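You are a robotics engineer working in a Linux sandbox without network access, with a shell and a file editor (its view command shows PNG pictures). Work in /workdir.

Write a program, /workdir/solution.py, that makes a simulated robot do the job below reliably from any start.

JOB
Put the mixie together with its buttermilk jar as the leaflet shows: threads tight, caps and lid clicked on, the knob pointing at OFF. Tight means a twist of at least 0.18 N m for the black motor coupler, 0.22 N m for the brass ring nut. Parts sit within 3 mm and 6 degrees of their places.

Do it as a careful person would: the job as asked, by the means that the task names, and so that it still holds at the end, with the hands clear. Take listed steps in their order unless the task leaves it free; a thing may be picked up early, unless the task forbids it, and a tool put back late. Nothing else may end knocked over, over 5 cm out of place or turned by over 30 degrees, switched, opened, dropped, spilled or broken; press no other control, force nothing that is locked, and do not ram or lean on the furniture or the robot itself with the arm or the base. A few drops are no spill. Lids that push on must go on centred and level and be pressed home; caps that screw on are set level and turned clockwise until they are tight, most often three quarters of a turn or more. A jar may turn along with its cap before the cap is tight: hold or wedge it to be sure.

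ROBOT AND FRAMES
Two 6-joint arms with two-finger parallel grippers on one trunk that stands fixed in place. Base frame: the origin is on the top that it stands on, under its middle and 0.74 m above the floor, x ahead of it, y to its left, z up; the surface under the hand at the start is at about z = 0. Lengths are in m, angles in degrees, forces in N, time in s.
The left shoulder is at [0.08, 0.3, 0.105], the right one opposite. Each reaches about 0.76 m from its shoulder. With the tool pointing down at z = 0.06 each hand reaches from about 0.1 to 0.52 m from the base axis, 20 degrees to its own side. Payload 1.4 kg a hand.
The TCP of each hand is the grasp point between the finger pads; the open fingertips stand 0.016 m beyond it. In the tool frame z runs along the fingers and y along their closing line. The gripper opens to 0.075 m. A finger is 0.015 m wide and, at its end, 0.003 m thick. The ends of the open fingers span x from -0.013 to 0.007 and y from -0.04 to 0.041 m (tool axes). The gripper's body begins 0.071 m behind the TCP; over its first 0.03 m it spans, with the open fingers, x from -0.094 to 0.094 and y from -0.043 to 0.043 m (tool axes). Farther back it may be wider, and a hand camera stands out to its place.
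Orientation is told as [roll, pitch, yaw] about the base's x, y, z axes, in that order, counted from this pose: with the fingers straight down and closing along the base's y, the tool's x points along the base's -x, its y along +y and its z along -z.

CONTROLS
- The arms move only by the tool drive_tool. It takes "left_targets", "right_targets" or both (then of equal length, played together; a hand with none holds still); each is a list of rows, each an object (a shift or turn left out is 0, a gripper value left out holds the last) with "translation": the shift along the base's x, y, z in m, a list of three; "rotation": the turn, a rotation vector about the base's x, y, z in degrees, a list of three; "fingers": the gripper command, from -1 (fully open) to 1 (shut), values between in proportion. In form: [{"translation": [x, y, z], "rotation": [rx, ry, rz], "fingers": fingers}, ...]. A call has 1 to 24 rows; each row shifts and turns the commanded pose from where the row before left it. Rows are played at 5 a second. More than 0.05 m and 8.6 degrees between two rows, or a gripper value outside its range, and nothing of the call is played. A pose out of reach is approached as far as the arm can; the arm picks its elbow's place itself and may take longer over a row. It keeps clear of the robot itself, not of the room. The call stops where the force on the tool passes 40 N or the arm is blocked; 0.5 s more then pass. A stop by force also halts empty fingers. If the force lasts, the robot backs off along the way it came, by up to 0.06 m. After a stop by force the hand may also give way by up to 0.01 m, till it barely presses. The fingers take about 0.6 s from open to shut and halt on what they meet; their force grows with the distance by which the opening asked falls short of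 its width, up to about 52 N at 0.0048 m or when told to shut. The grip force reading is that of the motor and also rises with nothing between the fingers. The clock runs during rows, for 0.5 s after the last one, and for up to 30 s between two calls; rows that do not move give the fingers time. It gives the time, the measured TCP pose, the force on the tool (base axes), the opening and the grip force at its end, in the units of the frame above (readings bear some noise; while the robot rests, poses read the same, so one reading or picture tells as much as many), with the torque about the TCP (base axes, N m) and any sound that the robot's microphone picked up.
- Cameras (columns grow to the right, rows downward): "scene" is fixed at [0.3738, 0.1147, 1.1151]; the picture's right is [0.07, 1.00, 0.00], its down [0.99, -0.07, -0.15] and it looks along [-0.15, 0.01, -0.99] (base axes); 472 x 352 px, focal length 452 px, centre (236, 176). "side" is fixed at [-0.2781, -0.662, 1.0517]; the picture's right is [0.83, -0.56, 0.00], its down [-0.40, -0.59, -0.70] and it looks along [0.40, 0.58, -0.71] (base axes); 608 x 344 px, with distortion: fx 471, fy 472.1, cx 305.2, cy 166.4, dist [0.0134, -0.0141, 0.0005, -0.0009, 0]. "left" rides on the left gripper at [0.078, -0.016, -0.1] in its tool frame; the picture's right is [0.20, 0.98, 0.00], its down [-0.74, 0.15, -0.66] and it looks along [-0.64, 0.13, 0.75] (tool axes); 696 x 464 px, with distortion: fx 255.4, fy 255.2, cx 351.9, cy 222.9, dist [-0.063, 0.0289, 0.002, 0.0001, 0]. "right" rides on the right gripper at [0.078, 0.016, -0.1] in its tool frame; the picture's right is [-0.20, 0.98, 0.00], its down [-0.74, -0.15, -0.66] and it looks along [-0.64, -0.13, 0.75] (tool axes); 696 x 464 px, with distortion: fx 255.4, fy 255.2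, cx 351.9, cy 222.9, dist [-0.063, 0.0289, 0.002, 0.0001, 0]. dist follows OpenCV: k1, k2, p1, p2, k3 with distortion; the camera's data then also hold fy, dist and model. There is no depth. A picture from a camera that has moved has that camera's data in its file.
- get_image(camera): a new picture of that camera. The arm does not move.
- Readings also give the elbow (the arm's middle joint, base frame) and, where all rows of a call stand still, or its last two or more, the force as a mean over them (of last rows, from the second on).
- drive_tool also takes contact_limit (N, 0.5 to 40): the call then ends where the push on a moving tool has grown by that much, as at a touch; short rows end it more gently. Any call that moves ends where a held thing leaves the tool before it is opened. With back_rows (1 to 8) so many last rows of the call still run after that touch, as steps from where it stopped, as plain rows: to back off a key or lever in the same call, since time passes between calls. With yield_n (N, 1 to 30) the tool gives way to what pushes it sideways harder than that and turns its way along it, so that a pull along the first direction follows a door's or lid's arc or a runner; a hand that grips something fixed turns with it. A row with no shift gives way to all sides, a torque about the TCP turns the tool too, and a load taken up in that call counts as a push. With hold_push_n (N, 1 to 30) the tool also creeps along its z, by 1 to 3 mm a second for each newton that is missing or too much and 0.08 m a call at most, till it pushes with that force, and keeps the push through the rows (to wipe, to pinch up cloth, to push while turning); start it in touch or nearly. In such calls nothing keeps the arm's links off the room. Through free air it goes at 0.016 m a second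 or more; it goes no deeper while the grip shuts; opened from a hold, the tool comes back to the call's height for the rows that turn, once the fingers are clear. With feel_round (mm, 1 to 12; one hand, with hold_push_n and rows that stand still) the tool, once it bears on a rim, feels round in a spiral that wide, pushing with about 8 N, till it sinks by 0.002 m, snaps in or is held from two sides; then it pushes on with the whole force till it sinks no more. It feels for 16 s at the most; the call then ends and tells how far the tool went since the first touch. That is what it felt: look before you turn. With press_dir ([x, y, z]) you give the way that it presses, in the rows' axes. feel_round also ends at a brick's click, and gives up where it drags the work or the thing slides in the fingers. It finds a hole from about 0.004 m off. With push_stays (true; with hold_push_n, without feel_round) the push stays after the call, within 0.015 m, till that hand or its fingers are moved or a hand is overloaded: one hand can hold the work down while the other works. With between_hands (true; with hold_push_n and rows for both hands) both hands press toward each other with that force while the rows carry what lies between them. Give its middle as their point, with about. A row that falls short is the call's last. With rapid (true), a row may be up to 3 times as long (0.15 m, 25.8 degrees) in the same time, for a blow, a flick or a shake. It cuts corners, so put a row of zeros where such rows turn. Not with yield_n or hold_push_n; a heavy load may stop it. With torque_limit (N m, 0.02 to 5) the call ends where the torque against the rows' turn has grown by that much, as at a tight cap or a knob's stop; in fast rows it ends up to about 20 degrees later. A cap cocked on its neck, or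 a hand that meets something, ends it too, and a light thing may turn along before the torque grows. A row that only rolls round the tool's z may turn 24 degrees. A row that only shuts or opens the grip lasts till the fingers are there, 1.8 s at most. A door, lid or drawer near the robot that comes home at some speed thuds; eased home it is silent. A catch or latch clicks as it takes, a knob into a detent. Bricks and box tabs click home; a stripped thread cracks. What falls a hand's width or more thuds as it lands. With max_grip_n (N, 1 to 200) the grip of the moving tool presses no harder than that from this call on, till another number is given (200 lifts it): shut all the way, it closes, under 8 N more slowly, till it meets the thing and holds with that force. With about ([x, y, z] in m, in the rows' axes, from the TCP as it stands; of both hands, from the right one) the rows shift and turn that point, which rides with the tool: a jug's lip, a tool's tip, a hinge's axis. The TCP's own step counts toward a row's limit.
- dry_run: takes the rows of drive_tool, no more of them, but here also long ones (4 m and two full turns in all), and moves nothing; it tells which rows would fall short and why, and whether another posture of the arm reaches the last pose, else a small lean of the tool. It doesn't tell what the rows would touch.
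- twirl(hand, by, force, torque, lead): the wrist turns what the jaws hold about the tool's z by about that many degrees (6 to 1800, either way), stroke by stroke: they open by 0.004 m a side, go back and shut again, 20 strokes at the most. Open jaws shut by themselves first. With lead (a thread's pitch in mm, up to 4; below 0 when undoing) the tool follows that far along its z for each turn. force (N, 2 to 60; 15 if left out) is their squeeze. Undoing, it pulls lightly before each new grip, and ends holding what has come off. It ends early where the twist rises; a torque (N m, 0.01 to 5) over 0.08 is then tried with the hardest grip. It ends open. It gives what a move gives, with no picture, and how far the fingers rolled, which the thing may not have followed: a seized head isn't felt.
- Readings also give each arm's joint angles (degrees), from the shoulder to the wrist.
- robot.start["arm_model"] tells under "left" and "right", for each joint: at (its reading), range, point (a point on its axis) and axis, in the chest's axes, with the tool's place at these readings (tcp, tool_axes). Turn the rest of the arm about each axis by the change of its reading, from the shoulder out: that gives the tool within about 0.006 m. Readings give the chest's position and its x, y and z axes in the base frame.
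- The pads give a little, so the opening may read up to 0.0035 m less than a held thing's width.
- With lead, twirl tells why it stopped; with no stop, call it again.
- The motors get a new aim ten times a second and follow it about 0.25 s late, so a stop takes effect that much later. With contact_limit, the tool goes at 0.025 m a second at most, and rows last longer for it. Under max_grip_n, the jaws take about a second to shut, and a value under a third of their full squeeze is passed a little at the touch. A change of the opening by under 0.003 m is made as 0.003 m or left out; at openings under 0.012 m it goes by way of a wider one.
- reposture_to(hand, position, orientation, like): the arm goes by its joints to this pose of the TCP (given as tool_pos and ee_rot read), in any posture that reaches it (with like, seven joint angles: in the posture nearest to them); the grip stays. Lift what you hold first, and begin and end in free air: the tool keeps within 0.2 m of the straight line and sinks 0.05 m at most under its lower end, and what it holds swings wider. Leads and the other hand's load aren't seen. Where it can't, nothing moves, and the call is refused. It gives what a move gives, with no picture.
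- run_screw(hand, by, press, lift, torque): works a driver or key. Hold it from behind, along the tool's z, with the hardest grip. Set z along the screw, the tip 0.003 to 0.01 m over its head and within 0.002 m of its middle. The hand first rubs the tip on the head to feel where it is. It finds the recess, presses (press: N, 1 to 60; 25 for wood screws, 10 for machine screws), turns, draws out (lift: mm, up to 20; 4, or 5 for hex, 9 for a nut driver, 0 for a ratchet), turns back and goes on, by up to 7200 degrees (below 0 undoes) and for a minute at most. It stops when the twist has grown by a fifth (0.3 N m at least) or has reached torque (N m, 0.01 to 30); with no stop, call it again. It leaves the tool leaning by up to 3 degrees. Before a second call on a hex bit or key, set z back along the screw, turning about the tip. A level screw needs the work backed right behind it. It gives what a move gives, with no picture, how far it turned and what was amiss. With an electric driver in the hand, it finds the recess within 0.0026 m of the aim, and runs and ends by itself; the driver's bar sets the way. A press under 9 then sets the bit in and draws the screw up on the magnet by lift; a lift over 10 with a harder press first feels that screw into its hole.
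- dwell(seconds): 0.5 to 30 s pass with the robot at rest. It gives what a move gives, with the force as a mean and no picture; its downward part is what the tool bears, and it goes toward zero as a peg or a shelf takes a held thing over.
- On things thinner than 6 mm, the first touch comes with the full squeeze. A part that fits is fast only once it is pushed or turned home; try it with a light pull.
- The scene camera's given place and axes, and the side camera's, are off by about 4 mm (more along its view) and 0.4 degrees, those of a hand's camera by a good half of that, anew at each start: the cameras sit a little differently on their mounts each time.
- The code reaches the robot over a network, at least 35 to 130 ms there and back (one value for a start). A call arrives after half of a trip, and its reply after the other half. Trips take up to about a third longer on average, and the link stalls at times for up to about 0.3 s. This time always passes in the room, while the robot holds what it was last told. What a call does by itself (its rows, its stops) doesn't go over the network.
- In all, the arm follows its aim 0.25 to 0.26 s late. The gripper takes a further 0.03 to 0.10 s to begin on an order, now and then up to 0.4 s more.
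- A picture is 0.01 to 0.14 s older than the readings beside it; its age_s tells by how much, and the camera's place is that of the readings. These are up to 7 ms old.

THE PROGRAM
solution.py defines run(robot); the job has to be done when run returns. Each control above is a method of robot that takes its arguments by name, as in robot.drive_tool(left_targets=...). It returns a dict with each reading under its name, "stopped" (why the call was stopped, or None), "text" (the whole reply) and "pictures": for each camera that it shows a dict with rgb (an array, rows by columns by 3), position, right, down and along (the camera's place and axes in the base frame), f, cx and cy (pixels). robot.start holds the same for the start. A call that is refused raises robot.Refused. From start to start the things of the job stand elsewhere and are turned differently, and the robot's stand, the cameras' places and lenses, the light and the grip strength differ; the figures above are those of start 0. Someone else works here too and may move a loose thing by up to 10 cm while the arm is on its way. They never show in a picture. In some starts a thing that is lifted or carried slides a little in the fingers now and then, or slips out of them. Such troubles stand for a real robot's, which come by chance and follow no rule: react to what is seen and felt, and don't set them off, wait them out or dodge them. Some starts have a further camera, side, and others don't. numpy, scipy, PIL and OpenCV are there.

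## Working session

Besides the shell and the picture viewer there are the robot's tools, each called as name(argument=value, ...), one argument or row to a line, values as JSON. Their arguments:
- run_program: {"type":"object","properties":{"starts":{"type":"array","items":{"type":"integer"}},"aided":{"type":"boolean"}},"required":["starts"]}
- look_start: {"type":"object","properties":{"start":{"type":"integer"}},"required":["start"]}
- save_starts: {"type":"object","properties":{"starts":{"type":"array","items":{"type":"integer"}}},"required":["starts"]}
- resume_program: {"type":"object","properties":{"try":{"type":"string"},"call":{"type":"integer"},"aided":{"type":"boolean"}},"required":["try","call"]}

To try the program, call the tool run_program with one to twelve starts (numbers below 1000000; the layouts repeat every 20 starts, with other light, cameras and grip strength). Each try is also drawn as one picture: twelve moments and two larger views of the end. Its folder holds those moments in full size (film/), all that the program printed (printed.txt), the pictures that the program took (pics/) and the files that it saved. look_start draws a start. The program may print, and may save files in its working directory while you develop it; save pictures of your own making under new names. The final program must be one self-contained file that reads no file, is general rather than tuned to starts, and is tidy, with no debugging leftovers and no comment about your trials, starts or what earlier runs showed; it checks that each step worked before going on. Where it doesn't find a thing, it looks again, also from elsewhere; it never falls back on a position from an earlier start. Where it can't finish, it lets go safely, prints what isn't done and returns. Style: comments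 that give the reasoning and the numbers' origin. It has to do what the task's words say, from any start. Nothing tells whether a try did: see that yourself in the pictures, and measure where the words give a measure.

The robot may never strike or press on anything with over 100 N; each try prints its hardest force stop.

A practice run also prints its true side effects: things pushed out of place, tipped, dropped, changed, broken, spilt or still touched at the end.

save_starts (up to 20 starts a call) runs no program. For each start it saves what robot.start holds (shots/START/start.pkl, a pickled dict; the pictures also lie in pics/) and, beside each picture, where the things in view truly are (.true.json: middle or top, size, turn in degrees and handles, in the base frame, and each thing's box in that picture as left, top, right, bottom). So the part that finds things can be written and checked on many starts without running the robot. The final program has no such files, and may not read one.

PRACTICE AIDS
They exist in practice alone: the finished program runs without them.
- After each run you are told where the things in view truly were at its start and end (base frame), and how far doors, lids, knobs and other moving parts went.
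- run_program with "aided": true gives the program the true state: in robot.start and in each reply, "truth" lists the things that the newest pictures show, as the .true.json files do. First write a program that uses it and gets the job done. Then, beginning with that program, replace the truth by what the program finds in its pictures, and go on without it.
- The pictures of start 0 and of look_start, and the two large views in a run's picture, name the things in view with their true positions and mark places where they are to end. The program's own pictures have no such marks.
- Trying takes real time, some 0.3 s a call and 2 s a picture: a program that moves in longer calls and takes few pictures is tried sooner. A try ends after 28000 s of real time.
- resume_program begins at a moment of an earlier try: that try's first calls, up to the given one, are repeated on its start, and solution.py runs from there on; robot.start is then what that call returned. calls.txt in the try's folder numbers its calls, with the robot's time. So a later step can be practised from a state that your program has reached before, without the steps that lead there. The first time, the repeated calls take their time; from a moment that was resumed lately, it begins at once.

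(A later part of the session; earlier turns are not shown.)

```bash
cd /workdir; ls runs/006_start9; cat dev/e1.py; cut -c1-260 runs/006_start9/calls.log | head -150
```

```text
calls.log
calls.txt
film
film.png
looks.pkl
pics
printed.txt
solution.py
state_19.bin
def main(robot):
    b=begin(robot,Bench); cheat(b); L,R=b.arms; names=list(b.parts)
    for arm,poses in ((L,[((.38,.3,.17),0,22),((.36,.42,.17),45,25),((.36,.16,.19),-30,25),((.32,.2,.17),-70,20)]),(R,[((.38,-.25,.17),0,22),((.36,-.15,.17),50,25),((.36,-.02,.19),40,35)])):
        for p,yaw,lean in poses:
            b.travel(arm,hand_at(np.array(p),yaw,lean)); b.look([arm],names)
    m=b.parts['motor'].pose()
    b.travel(R,b.viewpoint(R,m([0,0,.115]),m([0,0,.115])+[-.11,-.15,.10],[L.reach(hand_at(m([0,0,.12]),-38,10))])); b.look([R],names)
    # touch tests on the deck
    p=m([-.02,.015,.1])
    b.travel(L,hand_at(p+.04*Z,-38,10),gap=0); b.look(b.arms,names)
    checkpoint(b,'touch')
    def rep(tag): dbg(tag,'tip',(L.tip()-p)*1e3,'read-cmd',(L.read.p-L.command.p)*1e3)
    for opt in (dict(contact_limit=3),dict(contact_limit=8),dict()):
        b.settle(L,hand_at(p+.012*Z,-38,10)); rep('above')
        b.slide(L,[hand_at(p-.005*Z,-38,10)],step=.002,**opt); rep('down')
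        b.drive(L,[],still=5); rep('still'); b.drive(L,[],still=15); rep('still')
        b.drive(L,[L.command.shifted(.02*Z)],still=4); rep('up')
    for n in (3,10,25):
        b.settle(L,hand_at(p+.005*Z,-38,10)); rep('above')
        b.drive(L,[],still=15,hold_push_n=n,press_dir=[0,0,-1]); rep('push')
        b.drive(L,[],still=5); rep('still')
        L.command=L.read; b.drive(L,[L.command.shifted(.02*Z)],still=4); rep('up')
    b.settle(L,hand_at(p+.005*Z,-38,10)); rep('above')
    b.drive(L,[],still=5,hold_push_n=5,feel_round=3,press_dir=[0,0,-1]); rep('feel')
    L.command=L.read; b.drive(L,[L.command.shifted(.02*Z)],still=4); rep('up')
1 t1.7 drive l n5 [-21.8 4.7 76.3] [0.3 -23.8 0.3] -> [375.8 300.8 189.1] [-0.3 -22.8 0.3] F[1.2 -0.8 1.6] T[-0.02 0.04 0.0] g75.1/0.0 left_mean force: [1.99 -0.65 2.33] | right_mean force: [-0.03 0.15 0.04]
2 image left
#  look 2 0.2s jar:0.50 knob:0.90 fing:0.92 | motor [307. 109. 0.] tilt[0. 0.] yaw -2.0 TRUE [307. 109. 0.] top 117 tilt 0 yaw -2.0
3 t4.2 drive l n8 [-20.2 117.3 -3.] [1.5 -2.4 43.5] -> [356.2 418.1 184.1] [0.3 -25.3 42.9] F[1.3 0.1 1.2] T[0.0 0.02 -0.01] g75.1/0.0 left_mean force: [1.96 0.17 1.26] | right_mean force: [-0.06 0.3 0.08]
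4 image left
#  look 4 0.2s foot:0.72 jar:0.51 fing:0.94 | motor [307. 109. 0.] tilt[0. 0.] yaw -2.0 TRUE [307. 109. 0.] top 117 tilt 0 yaw -2.0
5 t8.1 drive l n14 [-0.1 -257.6 20.2] [-0.4 -0.4 -75.] -> [356.5 161.2 204.8] [0.7 -26.2 -31.3] F[-1.3 0.4 0.0] T[0.0 0.0 0.01] g75.1/0.1 left_mean force: [-1.47 0.76 -1.36] | right_mean force: [0.46 0.38 -0.15]
6 image left
#  look 6 0.3s moto:0.76 whip:0.75 nut:0.81 cap:0.64 lid:0.74 stop:0.74 knob:0.91 fing:0.92 | motor [307.3 109.5 -0. ] tilt[0. 0.] yaw -1.7 TRUE [307. 109. 0.] top 117 tilt 0 yaw -2.0
7 t10.8 drive l n8 [-37. 41.8 -19.8] [4. 3.7 -39.7] -> [320.4 202.2 185.1] [1.4 -21.0 -71.6] F[1.8 -0.6 -0.1] T[0.01 -0.05 0.01] g75.1/0.0 left_mean force: [2.39 -1.33 1.91] | right_mean force: [0.05 0.39 -0.06]
8 image left
#  look 8 0.1s moto:0.77 shie:0.82 spin:0.68 coup:0.73 lid:0.82 stop:0.71 fing:0.90 | motor [307.2 109.4 -0. ] tilt[0. 0.] yaw -1.9 TRUE [307. 109. 0.] top 117 tilt 0 yaw -2.0
9 t12.7 drive r n5 [-22.4 47.7 69.9] [-0.1 -24.5 0.4] -> [376.6 -249.5 187.7] [0.4 -22.6 0.3] F[0.6 -1.0 -0.8] T[0.04 -0.03 0.07] g75.1/0.2 left_mean force: [1.24 -0.99 0.66] | right_mean force: [2.29 0.04 1.89]
10 image right
#  look 10 0.2s lid:0.84 stop:0.77 fing:0.87 | motor [307.2 109.4 -0. ] tilt[0. 0.] yaw -1.9 TRUE [307. 109. 0.] top 117 tilt 0 yaw -2.0
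11 t15.3 drive r n8 [-21.6 97.7 -2.4] [2.6 -2.4 48.1] -> [354.4 -152.5 186.8] [1.2 -25.8 47.4] F[-0.2 -1.4 -0.3] T[-0.04 -0.01 -0.03] g75.1/0.1 left_mean force: [1.04 -1.14 0.78] | right_mean force: [-1.37 -0.77 -0.83]
12 image right
#  look 12 0.3s moto:0.80 foot:0.64 seal:0.65 jar:0.54 whip:0.91 nut:0.82 lid:0.87 stop:0.77 fing:0.91 | motor [307.2 109.5 -0. ] tilt[0. 0.] yaw -1.7 TRUE [307. 109. 0.] top 117 tilt 0 yaw -2.0
13 t17.9 drive r n7 [-3.4 130.6 20.8] [7.9 -6.9 -9.7] -> [350.1 -22.5 207.8] [2.4 -35.9 37.4] F[-1.1 -1.5 -0.8] T[0.01 0.05 0.04] g75.1/0.1 left_mean force: [0.94 -0.5 1.0] | right_mean force: [-2.98 -3.36 -3.55]
14 image right
#  look 14 0.3s moto:0.75 foot:0.61 seal:0.91 jar:0.69 lid:0.79 knob:0.94 fing:0.91 | motor [307.3 109.4 0. ] tilt[0. 0.] yaw -1.7 TRUE [307. 109. 0.] top 117 tilt 0 yaw -2.0
15 t22.0 drive r n14 [-80.8 11.8 -87.8] [47.5 56.8 -42.7] -> [270.9 -9.1 118.1] [49.6 16.8 -24.9] F[1.5 -0.2 0.0] T[-0.03 -0.02 0.01] g75.1/0.1 left_mean force: [1.17 -0.81 0.71] | right_mean force: [1.89 0.99 0.53]
16 image right
#  look 16 0.2s moto:0.76 shie:0.84 jar:0.62 coup:0.76 nut:0.91 lid:0.71 fing:0.84 | motor [307.4 109.5 -0. ] tilt[0.1 0. ] yaw -1.8 TRUE [307. 109. 0.] top 117 tilt 0 yaw -2.0
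17 t24.5 drive l n7 [-34.5 -79.9 -29.8] [8.1 6.6 31.5] [1.0] -> [283.8 123.9 156.9] [-0.7 -11.2 -39.6] F[0.9 0.7 -0.5] T[0.01 0.03 -0.05] g0.0/41.7 left_mean force: [-0.7 1.19 -0.59] | right_mean force: [1.07 0.72 0.42]
18 image left
19 image right
#  look 19 0.5s moto:0.76 shie:0.83 spin:0.75 spac:0.95 whip:0.80 coup:0.76 nut:0.84 lid:0.77 knob:0.86 fing:0.59 jar:0.53 | motor [307.4 109.4 0. ] tilt[0.1 0. ] yaw -1.8 TRUE [307. 109. 0.] top 117 tilt 0 yaw -2.0
#  CHECKPOINT touch 19 t 24.5 real 26
20 t26.8 drive l n4 [-0.4 -0.3 -27.9] [-0.2 0. 0.1] -> [283.9 122.5 128.3] [-0.7 -11.0 -39.7] F[1.0 -0.3 0.6] T[0.01 0.0 0.0] g0.0/41.7 left_mean force: [2.0 -0.95 1.58] | right_mean force: [0.81 0.41 0.25]
21 t28.0 drive l n3 [0.4 -0.1 -0.2] [0.1 -0.3 0.1] -> [284.7 122.3 128.5] [-0.6 -11.2 -39.4] F[1.4 -0.6 2.1] T[0.01 0.06 -0.01] g0.0/42.1 left_mean force: [2.28 -1.69 1.27] | right_mean force: [1.05 0.48 0.24]
#  above tip [ 0.1 0. 12.4] read-cmd [0.3 0.1 0.2]
22 t29.1 drive l n11 [0. -0.1 -17.] [0. 0. -0.] {'contact_limit': 3} -> [284.2 122.6 126.7] [-0.5 -11.1 -39.3] F[4.5 -2.2 2.7] T[0.03 0.11 -0.12] g0.0/41.9 stopped in row 2 (left hand): the force on the tool changed by as much as was asked; the commanded pose 
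#  down tip [-0.3 0.4 10.5] read-cmd [0. 0. 0.]
23 t30.8 drive l n5 [0. 0. 0.] [0. 0. 0.] -> [283.9 122.4 126.7] [-0.4 -11.1 -39.4] F[1.6 0.0 0.1] T[0.0 0.03 -0.02] g0.0/41.8 left_mean force: [0.97 -0.11 0.25] | right_mean force: [-0.21 0.25 0.25]
#  still tip [-0.6 0.2 10.5] read-cmd [-0.3 -0.2 0. ]
24 t34.4 drive l n15 [0. 0. 0.] [0. 0. 0.] -> [283.9 122.4 126.7] [-0.4 -11.1 -39.4] F[0.9 -0.2 -0.6] T[0.01 0.03 0.0] g0.0/41.7 left_mean force: [0.73 0.09 0.09] | right_mean force: [0.25 0.11 0.13]
#  still tip [-0.6 0.2 10.5] read-cmd [-0.3 -0.2 0. ]
25 t36.0 drive l n5 [0. 0. 20.] [0. 0. 0.] -> [284.7 121.9 146.1] [-0.4 -11.5 -39.4] F[-1.2 1.1 -0.4] T[-0.03 0.0 -0.01] g0.0/41.8 left_mean force: [-1.16 1.32 -1.55] | right_mean force: [-0.1 0.11 0.05]
#  up tip [ 0. -0.3 29.6] read-cmd [ 0.5 -0.7 -0.6]
26 t37.5 drive l n4 [0.2 -0.4 -18.4] [-0. -0.3 -0.2] -> [284.2 121.9 128.5] [-0.4 -11.4 -39.4] F[1.1 -0.3 -0.3] T[-0.01 0.05 -0.04] g0.0/42.2 left_mean force: [1.54 -0.52 0.82] | right_mean force: [-0.34 0.08 -0.06]
#  above tip [-0.2 -0.4 12.3] read-cmd [-0.2 -0.3 0.2]
27 t40.4 drive l n11 [0.1 -0. -17.4] [0.1 0.1 0.] {'contact_limit': 8} -> [283.6 122. 118.8] [-0.4 -11.8 -39.4] F[0.7 0.8 0.8] T[0.03 0.03 0.0] g0.0/41.7 left_mean force: [3.79 -2.49 7.35] | right_mean force: [-0.19 -0.05 0.23] | stopped in row 11 (left hand):
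#  down tip [-0.8 -0.3 2.5] read-cmd [0. 0. 0.]
28 t42.0 drive l n5 [0. 0. 0.] [0. 0. 0.] -> [283.6 122. 118.7] [-0.4 -11.8 -39.4] F[0.1 0.5 0.0] T[0.03 0.02 -0.04] g0.0/41.8 left_mean force: [0.04 0.15 0.34] | right_mean force: [0.47 0.2 0.1]
#  still tip [-0.8 -0.3 2.4] read-cmd [ 0. 0. -0.1]
29 t45.7 drive l n15 [0. 0. 0.] [0. 0. 0.] -> [283.6 122. 118.7] [-0.4 -11.8 -39.4] F[-0.1 0.1 -1.3] T[0.02 -0.02 0.0] g0.0/42.0 left_mean force: [0.3 -0.06 0.31] | right_mean force: [0.19 0.16 0.09]
#  still tip [-0.8 -0.3 2.4] read-cmd [ 0. 0. -0.1]
30 t47.3 drive l n5 [0. 0. 20.] [0. 0. 0.] -> [283.9 121.8 136.4] [-0.4 -11.9 -39.5] F[-0.9 0.4 0.2] T[-0.01 -0.02 0.02] g0.0/41.8 left_mean force: [-1.26 1.38 -2.2] | right_mean force: [0.36 0.15 0.1]
#  up tip [-0.7 -0.4 19.8] read-cmd [ 0.3 -0.2 -2.4]
31 t48.6 drive l n3 [1.1 0.6 -10.9] [0.4 0.4 -0.] -> [284.8 122.2 128.3] [-0.4 -11.4 -39.4] F[-0.4 0.0 1.3] T[0.02 0.03 0.02] g0.0/41.9 left_mean force: [-0.14 -0.63 1.51] | right_mean force: [0.31 0.4 0.02]
#  above tip [ 0.1 -0.4 12.4] read-cmd [ 0.1 -0.4 0.4]
32 t51.4 drive l n11 [-0. -0.1 -17.] [-0. -0. -0.] -> [284.6 122.1 118.1] [-0.4 -11.9 -39.4] F[0.4 -0.6 5.4] T[0.06 0.06 0.01] g0.0/41.7 left_mean force: [0.17 -0.47 6.22] | right_mean force: [0.21 0.13 0.03]
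#  down tip [ 0. -0.4 1.8] read-cmd [-0.1 -0.3 7.3]
33 t53.1 drive l n5 [0. 0. 0.] [0. 0. 0.] -> [284.6 122.1 118.1] [-0.4 -11.9 -39.4] F[0.8 0.7 5.9] T[0.13 0.08 0.01] g0.0/41.9 left_mean force: [0.33 -0.49 5.96] | right_mean force: [0.3 0.17 0.09]
#  still tip [ 0. -0.4 1.8] read-cmd [-0.1 -0.3 7.3]
34 t56.7 drive l n15 [0. 0. 0.] [0. 0. 0.] -> [284.5 122.1 118.1] [-0.4 -11.9 -39.4] F[0.8 -1.4 5.6] T[0.06 0.06 0.01] g0.0/42.3 left_mean force: [0.38 -0.8 5.85] | right_mean force: [0.2 0.14 0.14]
#  still tip [-0.1 -0.4 1.8] read-cmd [-0.2 -0.3 7.3]
35 t58.4 drive l n5 [0. 0. 20.] [0. 0. 0.] -> [284.8 122.2 130.3] [-0.4 -11.6 -39.4] F[-0.6 0.6 0.7] T[-0.02 -0.03 0.0] g0.0/42.0 left_mean force: [-0.98 0.6 -1.22] | right_mean force: [0.25 0.21 -0.09]
#  up tip [-0.2 -0.2 14.1] read-cmd [ 0.1 -0.2 -0.5]
36 t59.6 drive l n3 [0. 0.1 -10.] [0. -0. 0.] -> [284.7 122.2 121.9] [-0.4 -11.6 -39.4] F[-0.1 -0.2 0.8] T[0.0 0.02 0.0] g0.0/41.9 left_mean force: [0.13 -0.22 1.53] | right_mean force: [0.27 0.18 0.28]
#  above tip [ 0. -0.4 6. ] read-cmd [-0. -0.3 1.1]
37 t63.3 drive l n15 [0. 0. 0.] [0. 0. 0.] {'hold_push_n': 3 'press_dir': [0 0 -1]} -> [284.5 122.6 118.1] [-0.4 -11.6 -39.4] F[1.0 -2.4 6.5] T[0.12 0.08 0.0] g0.0/41.9 left_mean force: [1.5 -1.7 5.55] | right_mean force: [0.02 0.07 -0.01]
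#  push tip [-0.2 -0. 2. ] read-cmd [-0.2 0.1 -2.7]
38 t64.9 drive l n5 [0. 0. 0.] [0. 0. 0.] -> [284.4 122.6 118.1] [-0.4 -11.6 -39.4] F[1.7 -2.8 6.7] T[0.07 0.1 0.02] g0.0/41.4 left_mean force: [1.44 -1.67 6.16] | right_mean force: [-0.08 0.22 -0.05]
#  still tip [-0.3 0. 2. ] read-cmd [-0.3 0.1 -2.7]
39 t66.6 drive l n5 [0. 0. 20.] [0. 0. 0.] -> [285.2 122.2 131.4] [-0.4 -11.6 -39.4] F[-1.3 1.4 -1.0] T[0.03 -0.02 -0.01] g0.0/41.8 left_mean force: [-2.06 1.52 -1.74] | right_mean force: [0.38 -0.01 0.16]
#  up tip [ 0.2 -0.3 15.2] read-cmd [ 0.8 -0.4 -6.7]
40 t68.0 drive l n4 [0.3 -0.1 -17.3] [0.3 0.2 -0.] -> [285.6 122.1 118.4] [-0.4 -11.3 -39.5] F[0.3 -0.5 3.0] T[0.02 -0.03 0.02] g0.0/41.6 left_mean force: [-0.01 -0.27 4.98] | right_mean force: [0.19 -0.01 -0.07]
41 t69.3 drive l n3 [-0.2 0.1 2.2] [-0. -0.1 0.1] -> [285.5 121.9 118.5] [-0.4 -11.3 -39.6] F[-0.6 0.4 -0.2] T[0.0 0.01 0.03] g0.0/42.1 left_mean force: [-0.73 0.47 -0.65] | right_mean force: [0.1 0.25 -0.14]
42 t70.5 drive l n3 [-0.4 0.3 1.5] [0. -0. 0.1] -> [285.5 122.3 118.6] [-0.4 -11.2 -39.5] F[0.0 0.1 -0.7] T[-0.02 0.01 0.01] g0.0/41.7 left_mean force: [-0.21 -0.16 -0.29] | right_mean force: [0.36 0.26 0.08]
43 t71.8 drive l n3 [-0.3 0.1 1.5] [-0. -0.1 0.1] -> [284.7 122. 118.7] [-0.4 -11.1 -39.6] F[0.0 0.1 -0.8] T[-0.04 -0.03 -0.01] g0.0/42.1 left_mean force: [0.2 -0.02 -0.59] | right_mean force: [-0.03 -0.1 0.0]
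44 t73.0 drive l n3 [0.1 0.1 1.4] [-0. -0.1 0.1] -> [284.7 122. 119.9] [-0.2 -11.2 -39.2] F[0.5 -0.4 0.6] T[-0.05 0.0 0.01] g0.0/41.9 left_mean force: [2.43 -2.03 0.83] | right_mean force: [0.13 -0.02 -0.07]
45 t74.3 drive l n3 [-0.1 -0.2 0.9] [-0.2 0. -0.2] -> [284.9 122.3 120.8] [-0.2 -11.2 -39.6] F[-0.7 0.1 -1.3] T[-0.02 -0.01 0.0] g0.0/41.4 left_mean force: [-1.52 1.29 -2.04] | right_mean force: [0.3 0.15 0.24]
#  above tip [0.1 0.3 4.3] read-cmd [ 0.1 0.2 -0.8]
46 t77.9 drive l n15 [0. 0. 0.] [0. 0. 0.] {'hold_push_n': 10 'press_dir': [0 0 -1]} -> [284.8 122.6 117.7] [-0.2 -12.5 -39.5] F[0.7 -1.3 11.4] T[0.14 0.16 0.0] g0.0/41.8 left_mean force: [1.73 -1.35 10.38] | right_mean force: [0.2 -0.06 -0.07]
#  push tip [0.4 0.1 1.4] read-cmd [-0. 0.5 -3.9]
47 t79.6 drive l n5 [0. 0. 0.] [0. 0. 0.] -> [284.8 122.6 117.7] [-0.2 -12.5 -39.5] F[1.5 -1.2 12.6] T[0.11 0.14 -0.01] g0.0/41.6 left_mean force: [1.66 -1.07 12.3] | right_mean force: [0.2 -0.03 -0.02]
#  still tip [0.4 0.1 1.4] read-cmd [-0. 0.5 -3.9]
48 t81.2 drive l n5 [0. 0. 20.] [0. 0. 0.] -> [284.1 122.9 122.] [-0.2 -11.6 -39.6] F[0.0 0.1 0.4] T[-0.02 0.03 0.01] g0.0/42.0 left_mean force: [-1.04 1.2 -0.75] | right_mean force: [0.23 0.26 0.14]
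#  up tip [-0.6 0.9 5.8] read-cmd [ -0.7 0.3 -15.7]
49 t82.7 drive l n4 [0.1 -0.5 -16.5] [0.6 1. -0.] -> [284.8 122.7 117.8] [-0.2 -11.2 -39.5] F[0.2 -0.4 8.5] T[0.07 0.01 0.02] g0.0/42.8 left_mean force: [0.05 -0.06 10.26] | right_mean force: [-0.04 0.32 -0.13]
50 t83.9 drive l n3 [-0.1 -0.2 2.] [-0.1 0. -0.] -> [284.9 122.9 117.8] [-0.2 -11.2 -39.4] F[-1.1 -0.3 5.9] T[0.03 0.03 -0.01] g0.0/41.8 left_mean force: [-1.09 0.53 5.51] | right_mean force: [0.16 0.13 0.1]
51 t85.2 drive l n3 [-0.1 -0.3 1.8] [-0.1 0. -0.] -> [284.7 122.6 117.9] [-0.2 -11.2 -39.5] F[-0.7 0.2 5.1] T[0.05 0.05 -0.04] g0.0/41.2 left_mean force: [-1.44 1.03 4.04] | right_mean force: [0.06 0.11 0.14]
52 t86.5 drive l n3 [-0.1 -0.2 1.8] [-0.1 0. -0.] -> [284.6 122.3 118.1] [-0.3 -11.1 -39.6] F[3.4 -2.0 6.2] T[0.12 0.09 0.06] g0.0/42.1 left_mean force: [-1.36 1.13 2.74] | right_mean force: [0.18 -0.13 -0.27]
53 t87.8 drive l n3 [0.1 -0.2 2.1] [-0.2 -0.1 0.1] -> [284.7 122.6 118.1] [-0.3 -11.1 -39.5] F[-1.5 1.0 3.3] T[-0.01 -0.02 0.04] g0.0/41.6 left_mean force: [-0.77 0.84 1.96] | right_mean force: [0.37 0.05 0.42]
54 t89.0 drive l n3 [0.1 -0.3 1.8] [-0.1 -0.1 0.] -> [284.6 122.3 118.1] [-0.3 -11.0 -39.6] F[-1.1 1.3 0.1] T[-0.05 -0.03 -0.01] g0.0/42.4 left_mean force: [-2.53 2.57 -0.56] | right_mean force: [0.48 0.34 0.19]
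55 t90.3 drive l n3 [0.1 -0.2 1.8] [-0.2 -0.1 0.1] -> [284.8 121.9 119.1] [-0.3 -11.1 -39.6] F[-1.3 1.2 -1.2] T[0.03 -0.03 0.03] g0.0/41.5 left_mean force: [-2.03 2.18 -1.13] | right_mean force: [0.1 0.1 0.05]
#  above tip [0.1 0. 2.9] read-cmd [-0. -0.2 -2.5]
56 t93.9 drive l n15 [0. 0. 0.] [0. 0. 0.] {'hold_push_n': 25 'press_dir': [0 0 -1]} -> [284.7 122. 116.4] [-0.2 -14.3 -39.5] F[-2.7 1.5 25.4] T[0.19 0.13 0.0] g0.0/42.4 left_mean force: [-0.64 0.47 20.84] | right_mean force: [0.28 0.13 0.03]
#  push tip [ 0.7 -0.5 0. ] read-cmd [-0.1 -0.1 -5.2]
57 t95.6 drive l n5 [0. 0. 0.] [0. 0. 0.] -> [284.6 122. 116.4] [-0.2 -14.3 -39.5] F[-1.4 1.2 24.5] T[0.2 0.21 -0.04] g0.0/42.8 left_mean force: [-2.08 1.42 25.28] | right_mean force: [-0.08 -0.13 -0.07]
#  still tip [ 0.6 -0.5 0. ] read-cmd [-0.2 -0.1 -5.2]
58 t97.2 drive l n5 [0. 0. 20.] [0. 0. 0.] -> [284.4 121.7 117.6] [-0.2 -13.4 -39.6] F[-2.7 3.3 11.4] T[0.04 -0.04 -0.03] g0.0/41.7 left_mean force: [-3.7 3.41 9.26] | right_mean force: [0.34 -0.07 0.27]
#  up tip [ 0.1 -0.4 1.3] read-cmd [ -0.2 -0.3 -18.8]
59 t98.7 drive l n4 [0.4 0.3 -15.2] [1.8 2.4 0.] -> [285.5 121.8 116.4] [-0.3 -11.5 -39.5] F[-4.1 2.7 18.9] T[0.11 0.02 0.04] g0.0/42.1 left_mean force: [-4.71 2.98 19.19] | right_mean force: [0.02 0.23 0.25]
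60 t99.9 drive l n3 [-0.3 0.2 2.9] [0. 0.1 0.] -> [285.6 122.1 116.6] [-0.4 -11.5 -39.4] F[-4.2 2.8 17.6] T[0.11 0.02 0.05] g0.0/41.4 left_mean force: [-4.12 2.03 16.97] | right_mean force: [0.01 0.13 0.14]
61 t101.2 drive l n3 [-0.2 0.2 2.8] [0.1 0.1 0.] -> [285.4 121.9 116.8] [-0.4 -11.5 -39.5] F[-4.3 2.8 15.2] T[0.05 -0.01 -0.02] g0.0/41.7 left_mean force: [-3.63 2.56 14.31] | right_mean force: [0.19 0.01 -0.14]
62 t102.4 drive l n3 [-0.2 0.2 2.7] [0.1 0.1 0.1] -> [285.5 122. 116.9] [-0.4 -11.4 -39.5] F[-4.4 2.9 14.4] T[0.08 -0.01 -0.03] g0.0/42.3 left_mean force: [-4.22 2.78 13.56] | right_mean force: [0.16 0.27 0.24]
63 t103.7 drive l n3 [-0.3 0.2 2.9] [0. -0. 0.1] -> [285.4 122.1 117.1] [-0.4 -11.1 -39.4] F[-4.0 1.9 12.5] T[0.06 -0.01 -0.01] g0.0/41.2 left_mean force: [-4.39 2.85 11.48] | right_mean force: [-0.05 0.16 0.07]
64 t104.9 drive l n3 [-0.2 0.2 2.5] [-0.1 -0.1 0.] -> [285.2 122. 117.2] [-0.4 -11.1 -39.5] F[-4.5 2.1 10.5] T[0.07 -0.05 -0.02] g0.0/42.1 left_mean force: [-3.61 2.98 8.92] | right_mean force: [-0.12 -0.11 0.05]
65 t106.2 drive l n3 [-0.1 0.2 2.4] [-0.1 -0.1 0.] -> [285.5 121.9 117.3] [-0.4 -10.4 -39.5] F[-2.2 0.6 10.1] T[0.08 0.02 0.0] g0.0/41.7 left_mean force: [-0.88 0.52 10.23] | right_mean force: [0.1 0.13 -0.05]
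#  above tip [ 0.3 -0.3 1.2] read-cmd [ 0.4 -0.5 -4.3]
66 t123.0 drive l n5 [0. 0. 0.] [0. 0. 0.] {'hold_push_n': 5 'feel_round': 3 'press_dir': [0 0 -1]} -> [285.9 122.6 117.7] [-0.6 -10.7 -38.3] F[-2.5 0.0 6.4] T[0.06 -0.07 0.04] g0.0/41.4 left_mean force: [0.1 0.52 8.37] | right_mean force: [0.1 0.08 -0.04] | t
#  feel tip [ 0.7 -0.3 1.5] read-cmd [ 0.8 0.2 -3.9]
67 t124.7 drive l n5 [0. 0. 20.] [0. 0. 0.] -> [282.3 125.9 124.7] [-0.8 -8.1 -38.9] F[-1.6 -0.2 -0.1] T[-0.02 0.0 0.01] g0.0/41.9 left_mean force: [-2.86 2.04 -1.49] | right_mean force: [-0.03 0.19 -0.13]
#  up tip [-3.6 3.4 8.8] read-cmd [ -3.6 3.3 -13. ]
## real 118 cpu 4
```

```bash
cd /workdir; cat src/p1_geom.py src/p2_parts.py
```

```text
import cv2
import numpy as np
from scipy.linalg import block_diag
from scipy.spatial import ConvexHull
from scipy.spatial.transform import Rotation

MM = 1e-3
X, Y, Z = np.eye(3)


# ---------------------------------------------------------------- geometry

def unit(v):
    return v / np.maximum(np.linalg.norm(v, axis=-1, keepdims=True), 1e-12)


def rot(vec):
    """Matrix of a rotation vector in radians."""
    return Rotation.from_rotvec(vec).as_matrix()


def rotvec(R):
    return Rotation.from_matrix(R).as_rotvec()


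def turn(axis, degrees):
    return rot(np.asarray(axis, float) * np.radians(degrees))


def wrap(degrees):
    return (degrees + 180.0) % 360.0 - 180.0


def heading(v):
    return float(np.degrees(np.arctan2(v[1], v[0])))


def angle_between(a, b):
    return float(np.degrees(np.arccos(np.clip(unit(a) @ unit(b), -1, 1))))


def swing(a, b):
    """The smallest rotation that takes direction a to direction b."""
    return rot(unit(np.cross(a, b)) * np.radians(angle_between(a, b)))


def skew(v):
    return np.array([[0, -v[2], v[1]], [v[2], 0, -v[0]], [-v[1], v[0], 0]])


class Pose:
    def __init__(self, R=None, p=None):
        self.R = np.eye(3) if R is None else np.array(R, float)
        self.p = np.zeros(3) if p is None else np.array(p, float)

    def __matmul__(self, other):
        return Pose(self.R @ other.R, self.R @ other.p + self.p)

    def __call__(self, points):
        return np.asarray(points) @ self.R.T + self.p

    def inv(self):
        return Pose(self.R.T, -self.R.T @ self.p)

    def nudged(self, d):
        """Shifted by d[:3] and turned about its own origin by d[3:], both in the parent's axes."""
        return Pose(rot(d[3:]) @ self.R, self.p + d[:3])

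    def shifted(self, d):
        return Pose(self.R, self.p + d)

    def turned(self, R, about):
        return Pose(R @ self.R, about + R @ (self.p - about))

    def minus(self, other):
        return np.r_[self.p - other.p, rotvec(self.R @ other.R.T)]


class Convex:
    """A convex solid; it only serves to tell what it hides."""

    def __init__(self, corners):
        self.corners = np.array(corners, float)
        self.planes = np.unique(ConvexHull(self.corners).equations.round(7), axis=0)

    def hides(self, eye, points, grow=0.0):
        a = self.planes[:, :3] @ eye + self.planes[:, 3] - grow
        b = (points - eye) @ self.planes[:, :3].T
        t = -a / np.where(np.abs(b) < 1e-12, 1e-12, b)
        enter = np.where(b < 0, t, 0).max(1)
        leave = np.where(b >= 0, t, 1).min(1)
        return np.maximum(enter, 0) < np.minimum(leave, 0.995)


class Lathe:
    """A solid of revolution.

    The profile lists (radius, height, look) in mm, counter-clockwise round the material. `look`
    says how the circle at that corner shows in a picture: '-' not usable, 'o' only where it is an
    outline, 'c' also as a crease or colour border. An added 's' makes the outline of the face that
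    follows usable too.
    """

    def __init__(self, profile):
        self.rz = np.array([c[:2] for c in profile], float) * MM
        self.look = [c[2] for c in profile]

    def edges(self, eye, spacing):
        """Points and tangents of the edges that face the eye, and the profile corner of each."""
        rz = self.rz
        step = np.roll(rz, -1, 0) - rz
        normal = unit(np.c_[step[:, 1], -step[:, 0]])
        rho, az = np.hypot(eye[0], eye[1]), np.arctan2(eye[1], eye[0])
        out = []
        for i, ((r, z), look) in enumerate(zip(rz, self.look)):
            if look[0] != '-':
                n = int(np.clip(2 * np.pi * r / spacing, 10, 110))
                a = az + (np.arange(n) + 0.5) * 2 * np.pi / n
                before, after = (normal[k, 0] * (rho * np.cos(a - az) - r) + normal[k, 1] * (eye[2] - z) > 0
                                 for k in (i - 1, i))
                a = a[(before | after) if look[0] == 'c' else (before ^ after)]
                c, s = np.cos(a), np.sin(a)
                out.append(np.c_[r * c, r * s, z + 0 * c, -s, c, 0 * c, i + 0 * c])
            if 's' in look and abs(normal[i, 0]) * rho > 1e-6:
                cos = (r - normal[i, 1] / normal[i, 0] * (eye[2] - z)) / rho
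                n = int(np.clip(np.linalg.norm(step[i]) / spacing, 1, 25))
                f = (np.arange(n) + 0.5) / n
                q = rz[i] + f[:, None] * step[i]
                for a in (az + np.arccos(cos), az - np.arccos(cos)) if abs(cos) < 1 else ():
                    c, s = np.cos(a), np.sin(a)
                    along = unit(np.array([step[i, 0] * c, step[i, 0] * s, step[i, 1]]))
                    out.append(np.c_[q[:, 0] * c, q[:, 0] * s, q[:, 1], np.tile(along, (n, 1)), i + f])
        out = np.vstack(out) if out else np.zeros((0, 7))
        return out[:, :3], out[:, 3:6], out[:, 6]

    def hides(self, eye, points, grow=0.0):
        """Whether the sight line to each point crosses one of the cone faces."""
        hidden = np.zeros(len(points), bool)
        middle = Z * (self.rz[:, 1].min() + self.rz[:, 1].max()) / 2
        d = unit(eye - points)
        near = np.linalg.norm(np.cross(d, eye - middle), axis=1) < np.hypot(*(self.rz - [0, middle[2]]).T).max()
        points, d = points[near], d[near]
        length = np.linalg.norm(eye - points, axis=1, keepdims=True)
        r0, z0 = self.rz.T
        dr, dz = (np.roll(self.rz, -1, 0) - self.rz).T
        dz = np.where(np.abs(dz) < 2e-5, 2e-5, dz)
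        # Along the line the face's radius is u + v t; it is met where that equals the line's radius.
        u = r0 + dr / dz * (points[:, 2:] - z0)
        v = dr / dz * d[:, 2:]
        a = (d[:, :2] ** 2).sum(1, keepdims=True) - v * v
        b = (d[:, :2] * points[:, :2]).sum(1, keepdims=True) - u * v
        c = (points[:, :2] ** 2).sum(1, keepdims=True) - u * u
        a = np.where(np.abs(a) < 1e-12, 1e-12, a)
        disc = b * b - a * c
        root = np.sqrt(np.maximum(disc, 0))
        for t in ((-b + root) / a, (-b - root) / a):
            f = (points[:, 2:] + t * d[:, 2:] - z0) / dz
            hidden[near] |= ((disc > 0) & (t > 0.7 * MM) & (t < length) & (f >= 0) & (f <= 1)).any(1)
        return hidden


class Lines:
    """Straight edges, as pairs of end points in mm."""

    def __init__(self, pairs):
        self.pairs = np.array(pairs, float) * MM

    def edges(self, eye, spacing):
        out = []
        for i, (a, b) in enumerate(self.pairs):
            n = int(np.clip(np.linalg.norm(b - a) / spacing, 2, 40))
            f = (np.arange(n) + 0.5) / n
            out.append(np.c_[a + f[:, None] * (b - a), np.tile(unit(b - a), (n, 1)), i + f])
        out = np.vstack(out)
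        return out[:, :3], out[:, 3:6], out[:, 6]


# Brightness and two colour differences: in these a change of colour counts for more than a shadow.
OPPONENT = np.array([[1 / 3, 1 / 3, 1 / 3], [1, -1, 0], [0.5, 0.5, -1]], np.float32).T


class Picture:
    """One camera picture with its lens model; points are given in the camera's frame."""

    def __init__(self, data, camera=None, fingers=()):
        self.camera, self.fingers, self.maps = camera, list(fingers), None
        self.rgb = np.asarray(data['rgb'])
        self.focal = np.array([data['f'], data.get('fy', data['f'])], float)
        self.centre = np.array([data['cx'], data['cy']], float) - 0.5
        self.dist = np.array(data.get('dist', np.zeros(5)), float)
        u, _, vt = np.linalg.svd(np.array([data['right'], data['down'], data['along']], float).T)
        self.given = Pose(u @ vt, data['position'])
        self.size = np.array(self.rgb.shape[1::-1])
        self.smooth = cv2.GaussianBlur(self.rgb.astype(np.float32), (0, 0), 0.6)

    def project(self, q):
        depth = np.maximum(q[..., 2], 1e-3)
        x, y = np.clip(q[..., 0] / depth, -3, 3), np.clip(q[..., 1] / depth, -3, 3)
        k1, k2, p1, p2, k3 = self.dist
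        r2 = x * x + y * y
        g = 1 + np.minimum(r2, 3) * (k1 + np.minimum(r2, 3) * (k2 + np.minimum(r2, 3) * k3))
        return np.stack([x * g + 2 * p1 * x * y + p2 * (r2 + 2 * x * x),
                         y * g + p1 * (r2 + 2 * y * y) + 2 * p2 * x * y], -1) * self.focal + self.centre

    def inside(self, q, margin):
        uv = self.project(q)
        return (q[..., 2] > 0.02) & ((uv > margin) & (uv < self.size - 1 - margin)).all(-1)

    def sample(self, uv):
        uv = uv.astype(np.float32)
        return cv2.remap(self.smooth, uv[..., 0], uv[..., 1], cv2.INTER_LINEAR, borderMode=cv2.BORDER_REPLICATE)

    def edge_maps(self):
        """Edge strength (0 to 1) across each of eight directions, blurred to widen the catch."""
        if self.maps is None:
            colour = self.smooth @ OPPONENT
            gx, gy = (cv2.Sobel(colour, -1, *d, scale=1 / 8) / (colour[..., :1] + 20) for d in ((1, 0), (0, 1)))
            xx, xy, yy = (np.einsum('ijk,ijk->ij', a, b) for a, b in ((gx, gx), (gx, gy), (gy, gy)))
            maps = []
            for a in np.arange(8, dtype=np.float32) * np.float32(np.pi / 4):
                g = np.maximum(0.25 * (xx + yy) + 0.75 * ((xx - yy) * np.cos(a) + 2 * xy * np.sin(a)), 0)
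                maps.append(cv2.GaussianBlur(g / (g + 0.08 ** 2), (0, 0), 1.0))
            self.maps = np.array(maps)
        return self.maps


# ---------------------------------------------------------------- the parts
# All sizes are in mm, measured from hand-camera pictures. A part's frame lies on its axis, at its
# lowest point; with all frames turned alike the mixie looks as in the leaflet.

def ring_of(radius, height, count=12, phase=0.0):
    a = np.radians(phase + np.arange(count) * 360.0 / count)
    return np.c_[radius * np.cos(a), radius * np.sin(a), np.full(count, height)]


def box(x, y, z):
    return Convex(np.array([[a, b, c] for a in x for b in y for c in z]) * MM)


def thrice(pairs):
    return np.vstack([np.array(pairs, float) @ turn(Z, a).T for a in (0, 120, 240)])


def rod(radius, a, b):
    a, b = np.array(a, float), np.array(b, float)
    length = np.linalg.norm(b - a)
    shape = Lathe([(0, 0, '-'), (radius, 0, '-s'), (radius, length, '-'), (0, length, '-')])
    return shape, Pose(swing(Z, b - a), a * MM)


def rounded_square(half, corner, height):
    return np.vstack([ring_of(corner, height, 16) + [x, y, 0]
                      for x in (half - corner, corner - half) for y in (half - corner, corner - half)])


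KNOB_X = -112.0
PANEL_Z = 41.0
SHAPES = {
    'motor': [
        Lathe([(0, 90, '-'), (55.8, 90, '-'), (55.8, 100, 'cs'), (55.8, 111.8, 'o'), (54.1, 113.8, 'o'),
               (47.9, 113.8, 'o'), (46.5, 111, 'o'), (46.5, 100, 'c'), (4, 100, '-'), (4, 108, '-'),
               (3, 108, '-'), (3, 117, '-'), (0, 117, '-')]),
        Lines(thrice([[(48, s * 6.1, 113.8), (53.5, s * 6.8, 113.8)] for s in (1, -1)])),
        Lines([[(-139, s * 40, PANEL_Z), (-84, s * 40, PANEL_Z)] for s in (1, -1)]),
        box((-141.5, -79), (-39.5, 39.5), (8, PANEL_Z - 0.5)),
        Convex(np.vstack([rounded_square(82, 50, 6), rounded_square(82, 50, 26),
                          rounded_square(71, 46, 88), rounded_square(63, 42, 99.3)]) * MM),
        (Lathe([(0, 0, '-'), (3, 0, '-s'), (3, 10, 'o'), (2, 11, 'o'), (0, 11, '-')]),
         Pose(None, np.array([KNOB_X, 0, PANEL_Z]) * MM))],
    'shield': [Lathe([(4.2, 0, '-'), (18.9, 0, 'os'), (18.9, 8, 'c'), (4.2, 8, 'c')])],
    'coupler': [Lathe([(3.1, 0, '-'), (16, 0, 'os'), (16, 19, 'c'), (11.5, 19, '-'), (10.6, 17.6, 'c'),
                       (10.6, 10.5, '-'), (3.1, 10.5, '-')])],
    'spindle': [Lathe([(0, 0, '-'), (9.5, 0, 'os'), (9.5, 9.4, '-'), (16, 9.4, 'os'), (16, 15, 'c'),
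                       (4, 15, '-s'), (4, 68, '-'), (3, 68, '-s'), (3, 75, 'o'), (2, 76, 'o'), (0, 76, '-')])],
    'foot': [
        Lathe([(42, 0, '-'), (45.5, 0, 'os'), (45.5, 38.6, '-'), (49.9, 38.6, 'os'), (49.9, 47, 'c'),
               (45.9, 47, 'c'), (45.9, 43, '-'), (14.2, 43, '-s'), (14.2, 63.5, 'o'), (12, 65, '-'),
               (9.1, 65, 'c'), (4.2, 65, 'c'), (4.2, 40, '-'), (42, 40, '-')]),
        Lines(thrice([[(47.5, s * 5, 11), (54.5, s * 5, 11)] for s in (1, -1)]))],
    'seal': [Lathe([(14.6, 0, '-'), (25.9, 0, 'os'), (25.9, 5, 'c'), (14.6, 5, 'c')])],
    'jar': [
        Lathe([(15.2, 0, 'o'), (49, 0, 'os'), (59, 64.7, '-'), (60, 65.8, 'o'), (58.5, 68, 'o'),
               (56.4, 67.1, 'c'), (45, 4.3, '-'), (15.2, 4.3, 'o')]),
        rod(6, (0, -62, 49), (0, -82, 49)), rod(6, (0, -95, 12), (0, -95, 36))],
    'nut': [Lathe([(14.3, 0, 'o'), (21.8, 0, 'os'), (21.8, 10.5, 'o'), (21.3, 11, 'o'), (14.3, 11, 'c')])],
    'spacer': [Lathe([(4.5, 0, '-'), (10, 0, 'os'), (10, 6.8, 'c'), (9, 8, 'o'), (4.5, 8, 'o')])],
    'whipper': [Lathe([(4.1, 0, '-'), (27, 2.2, 'o'), (27, 3, 'o'), (8.8, 3.1, '-s'), (8.8, 11.2, 'o'),
                       (8.3, 12, 'o'), (4.1, 12, 'c')])],
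    'cap': [Lathe([(0, 0, '-'), (10.8, 0, 'os'), (10.8, 12, 'os'), (9.4, 17, 'c'), (0, 17, '-')])],
    'lid': [Lathe([(50, 0, '-'), (55, 0, '-'), (55, 6.3, '-'), (62, 6.3, 'os'), (62, 10.3, 'o'),
                   (16.5, 15, '-s'), (16.5, 26.5, 'o'), (15.5, 27, '-'), (10.6, 27, 'c'), (10.6, 12, '-')])],
    'stopper': [Lathe([(0, 0, '-'), (9, 0, 'os'), (9, 7.5, '-'), (15.9, 7.5, 'os'), (15.9, 17.9, 'os'),
                       (13.2, 21, 'c'), (0, 21, '-')])],
    'knob': [Lathe([(0, 0, '-'), (18, 0, 'os'), (18, 14.7, 'os'), (15.6, 18, 'o'), (0, 18, '-')]),
             Lines([[(1.5, s * 3.5, 18.1), (12, s * 0.8, 18.1)] for s in (1, -1)])],
}

# A finger in its own frame: tool axes, with the pad at y = 0 and the back toward +y. It is a beak:
# nearly straight on the camera's side, with a wing that sweeps out toward -x.
FINGER_EDGES = np.array([[(-7.5, -0.4, 11.4), (-42.1, 1.7, -26.1)], [(-3, 0, 15), (5, 0, 14.9)],
                         [(6.5, 3.8, 9.1), (6.5, 7.5, -11.9)], [(6.7, 10.1, -18.5), (6.6, 22.9, -48.7)]])
FINGER_SECTIONS = [(15, -4.5, 6, 2.7), (-15, -32, 7, 8.2), (-48, -65, 8, 22.6), (-72, -94, 8, 23)]  # z, x, x, y
TIP = np.array([0.7, 0, 15.0]) * MM  # the middle between the fingertips, in the tool frame


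def finger_shapes(side):
    slices = [np.array([(x, side * y, z) for x in (back, front) for y in (0, thick)]) * MM
              for z, back, front, thick in FINGER_SECTIONS]
    return [Lines(FINGER_EDGES * [1, side, 1])] + [Convex(np.vstack(s)) for s in zip(slices, slices[1:])]


def hand_shapes(camera_y):
    return [box((-94, 6), (-44, 44), (-92, -62)), box((-76, -12), (-32, 32), (-200, -90)),
            box((80, 100), (camera_y - 13, camera_y + 13), (-122, -103))]
```

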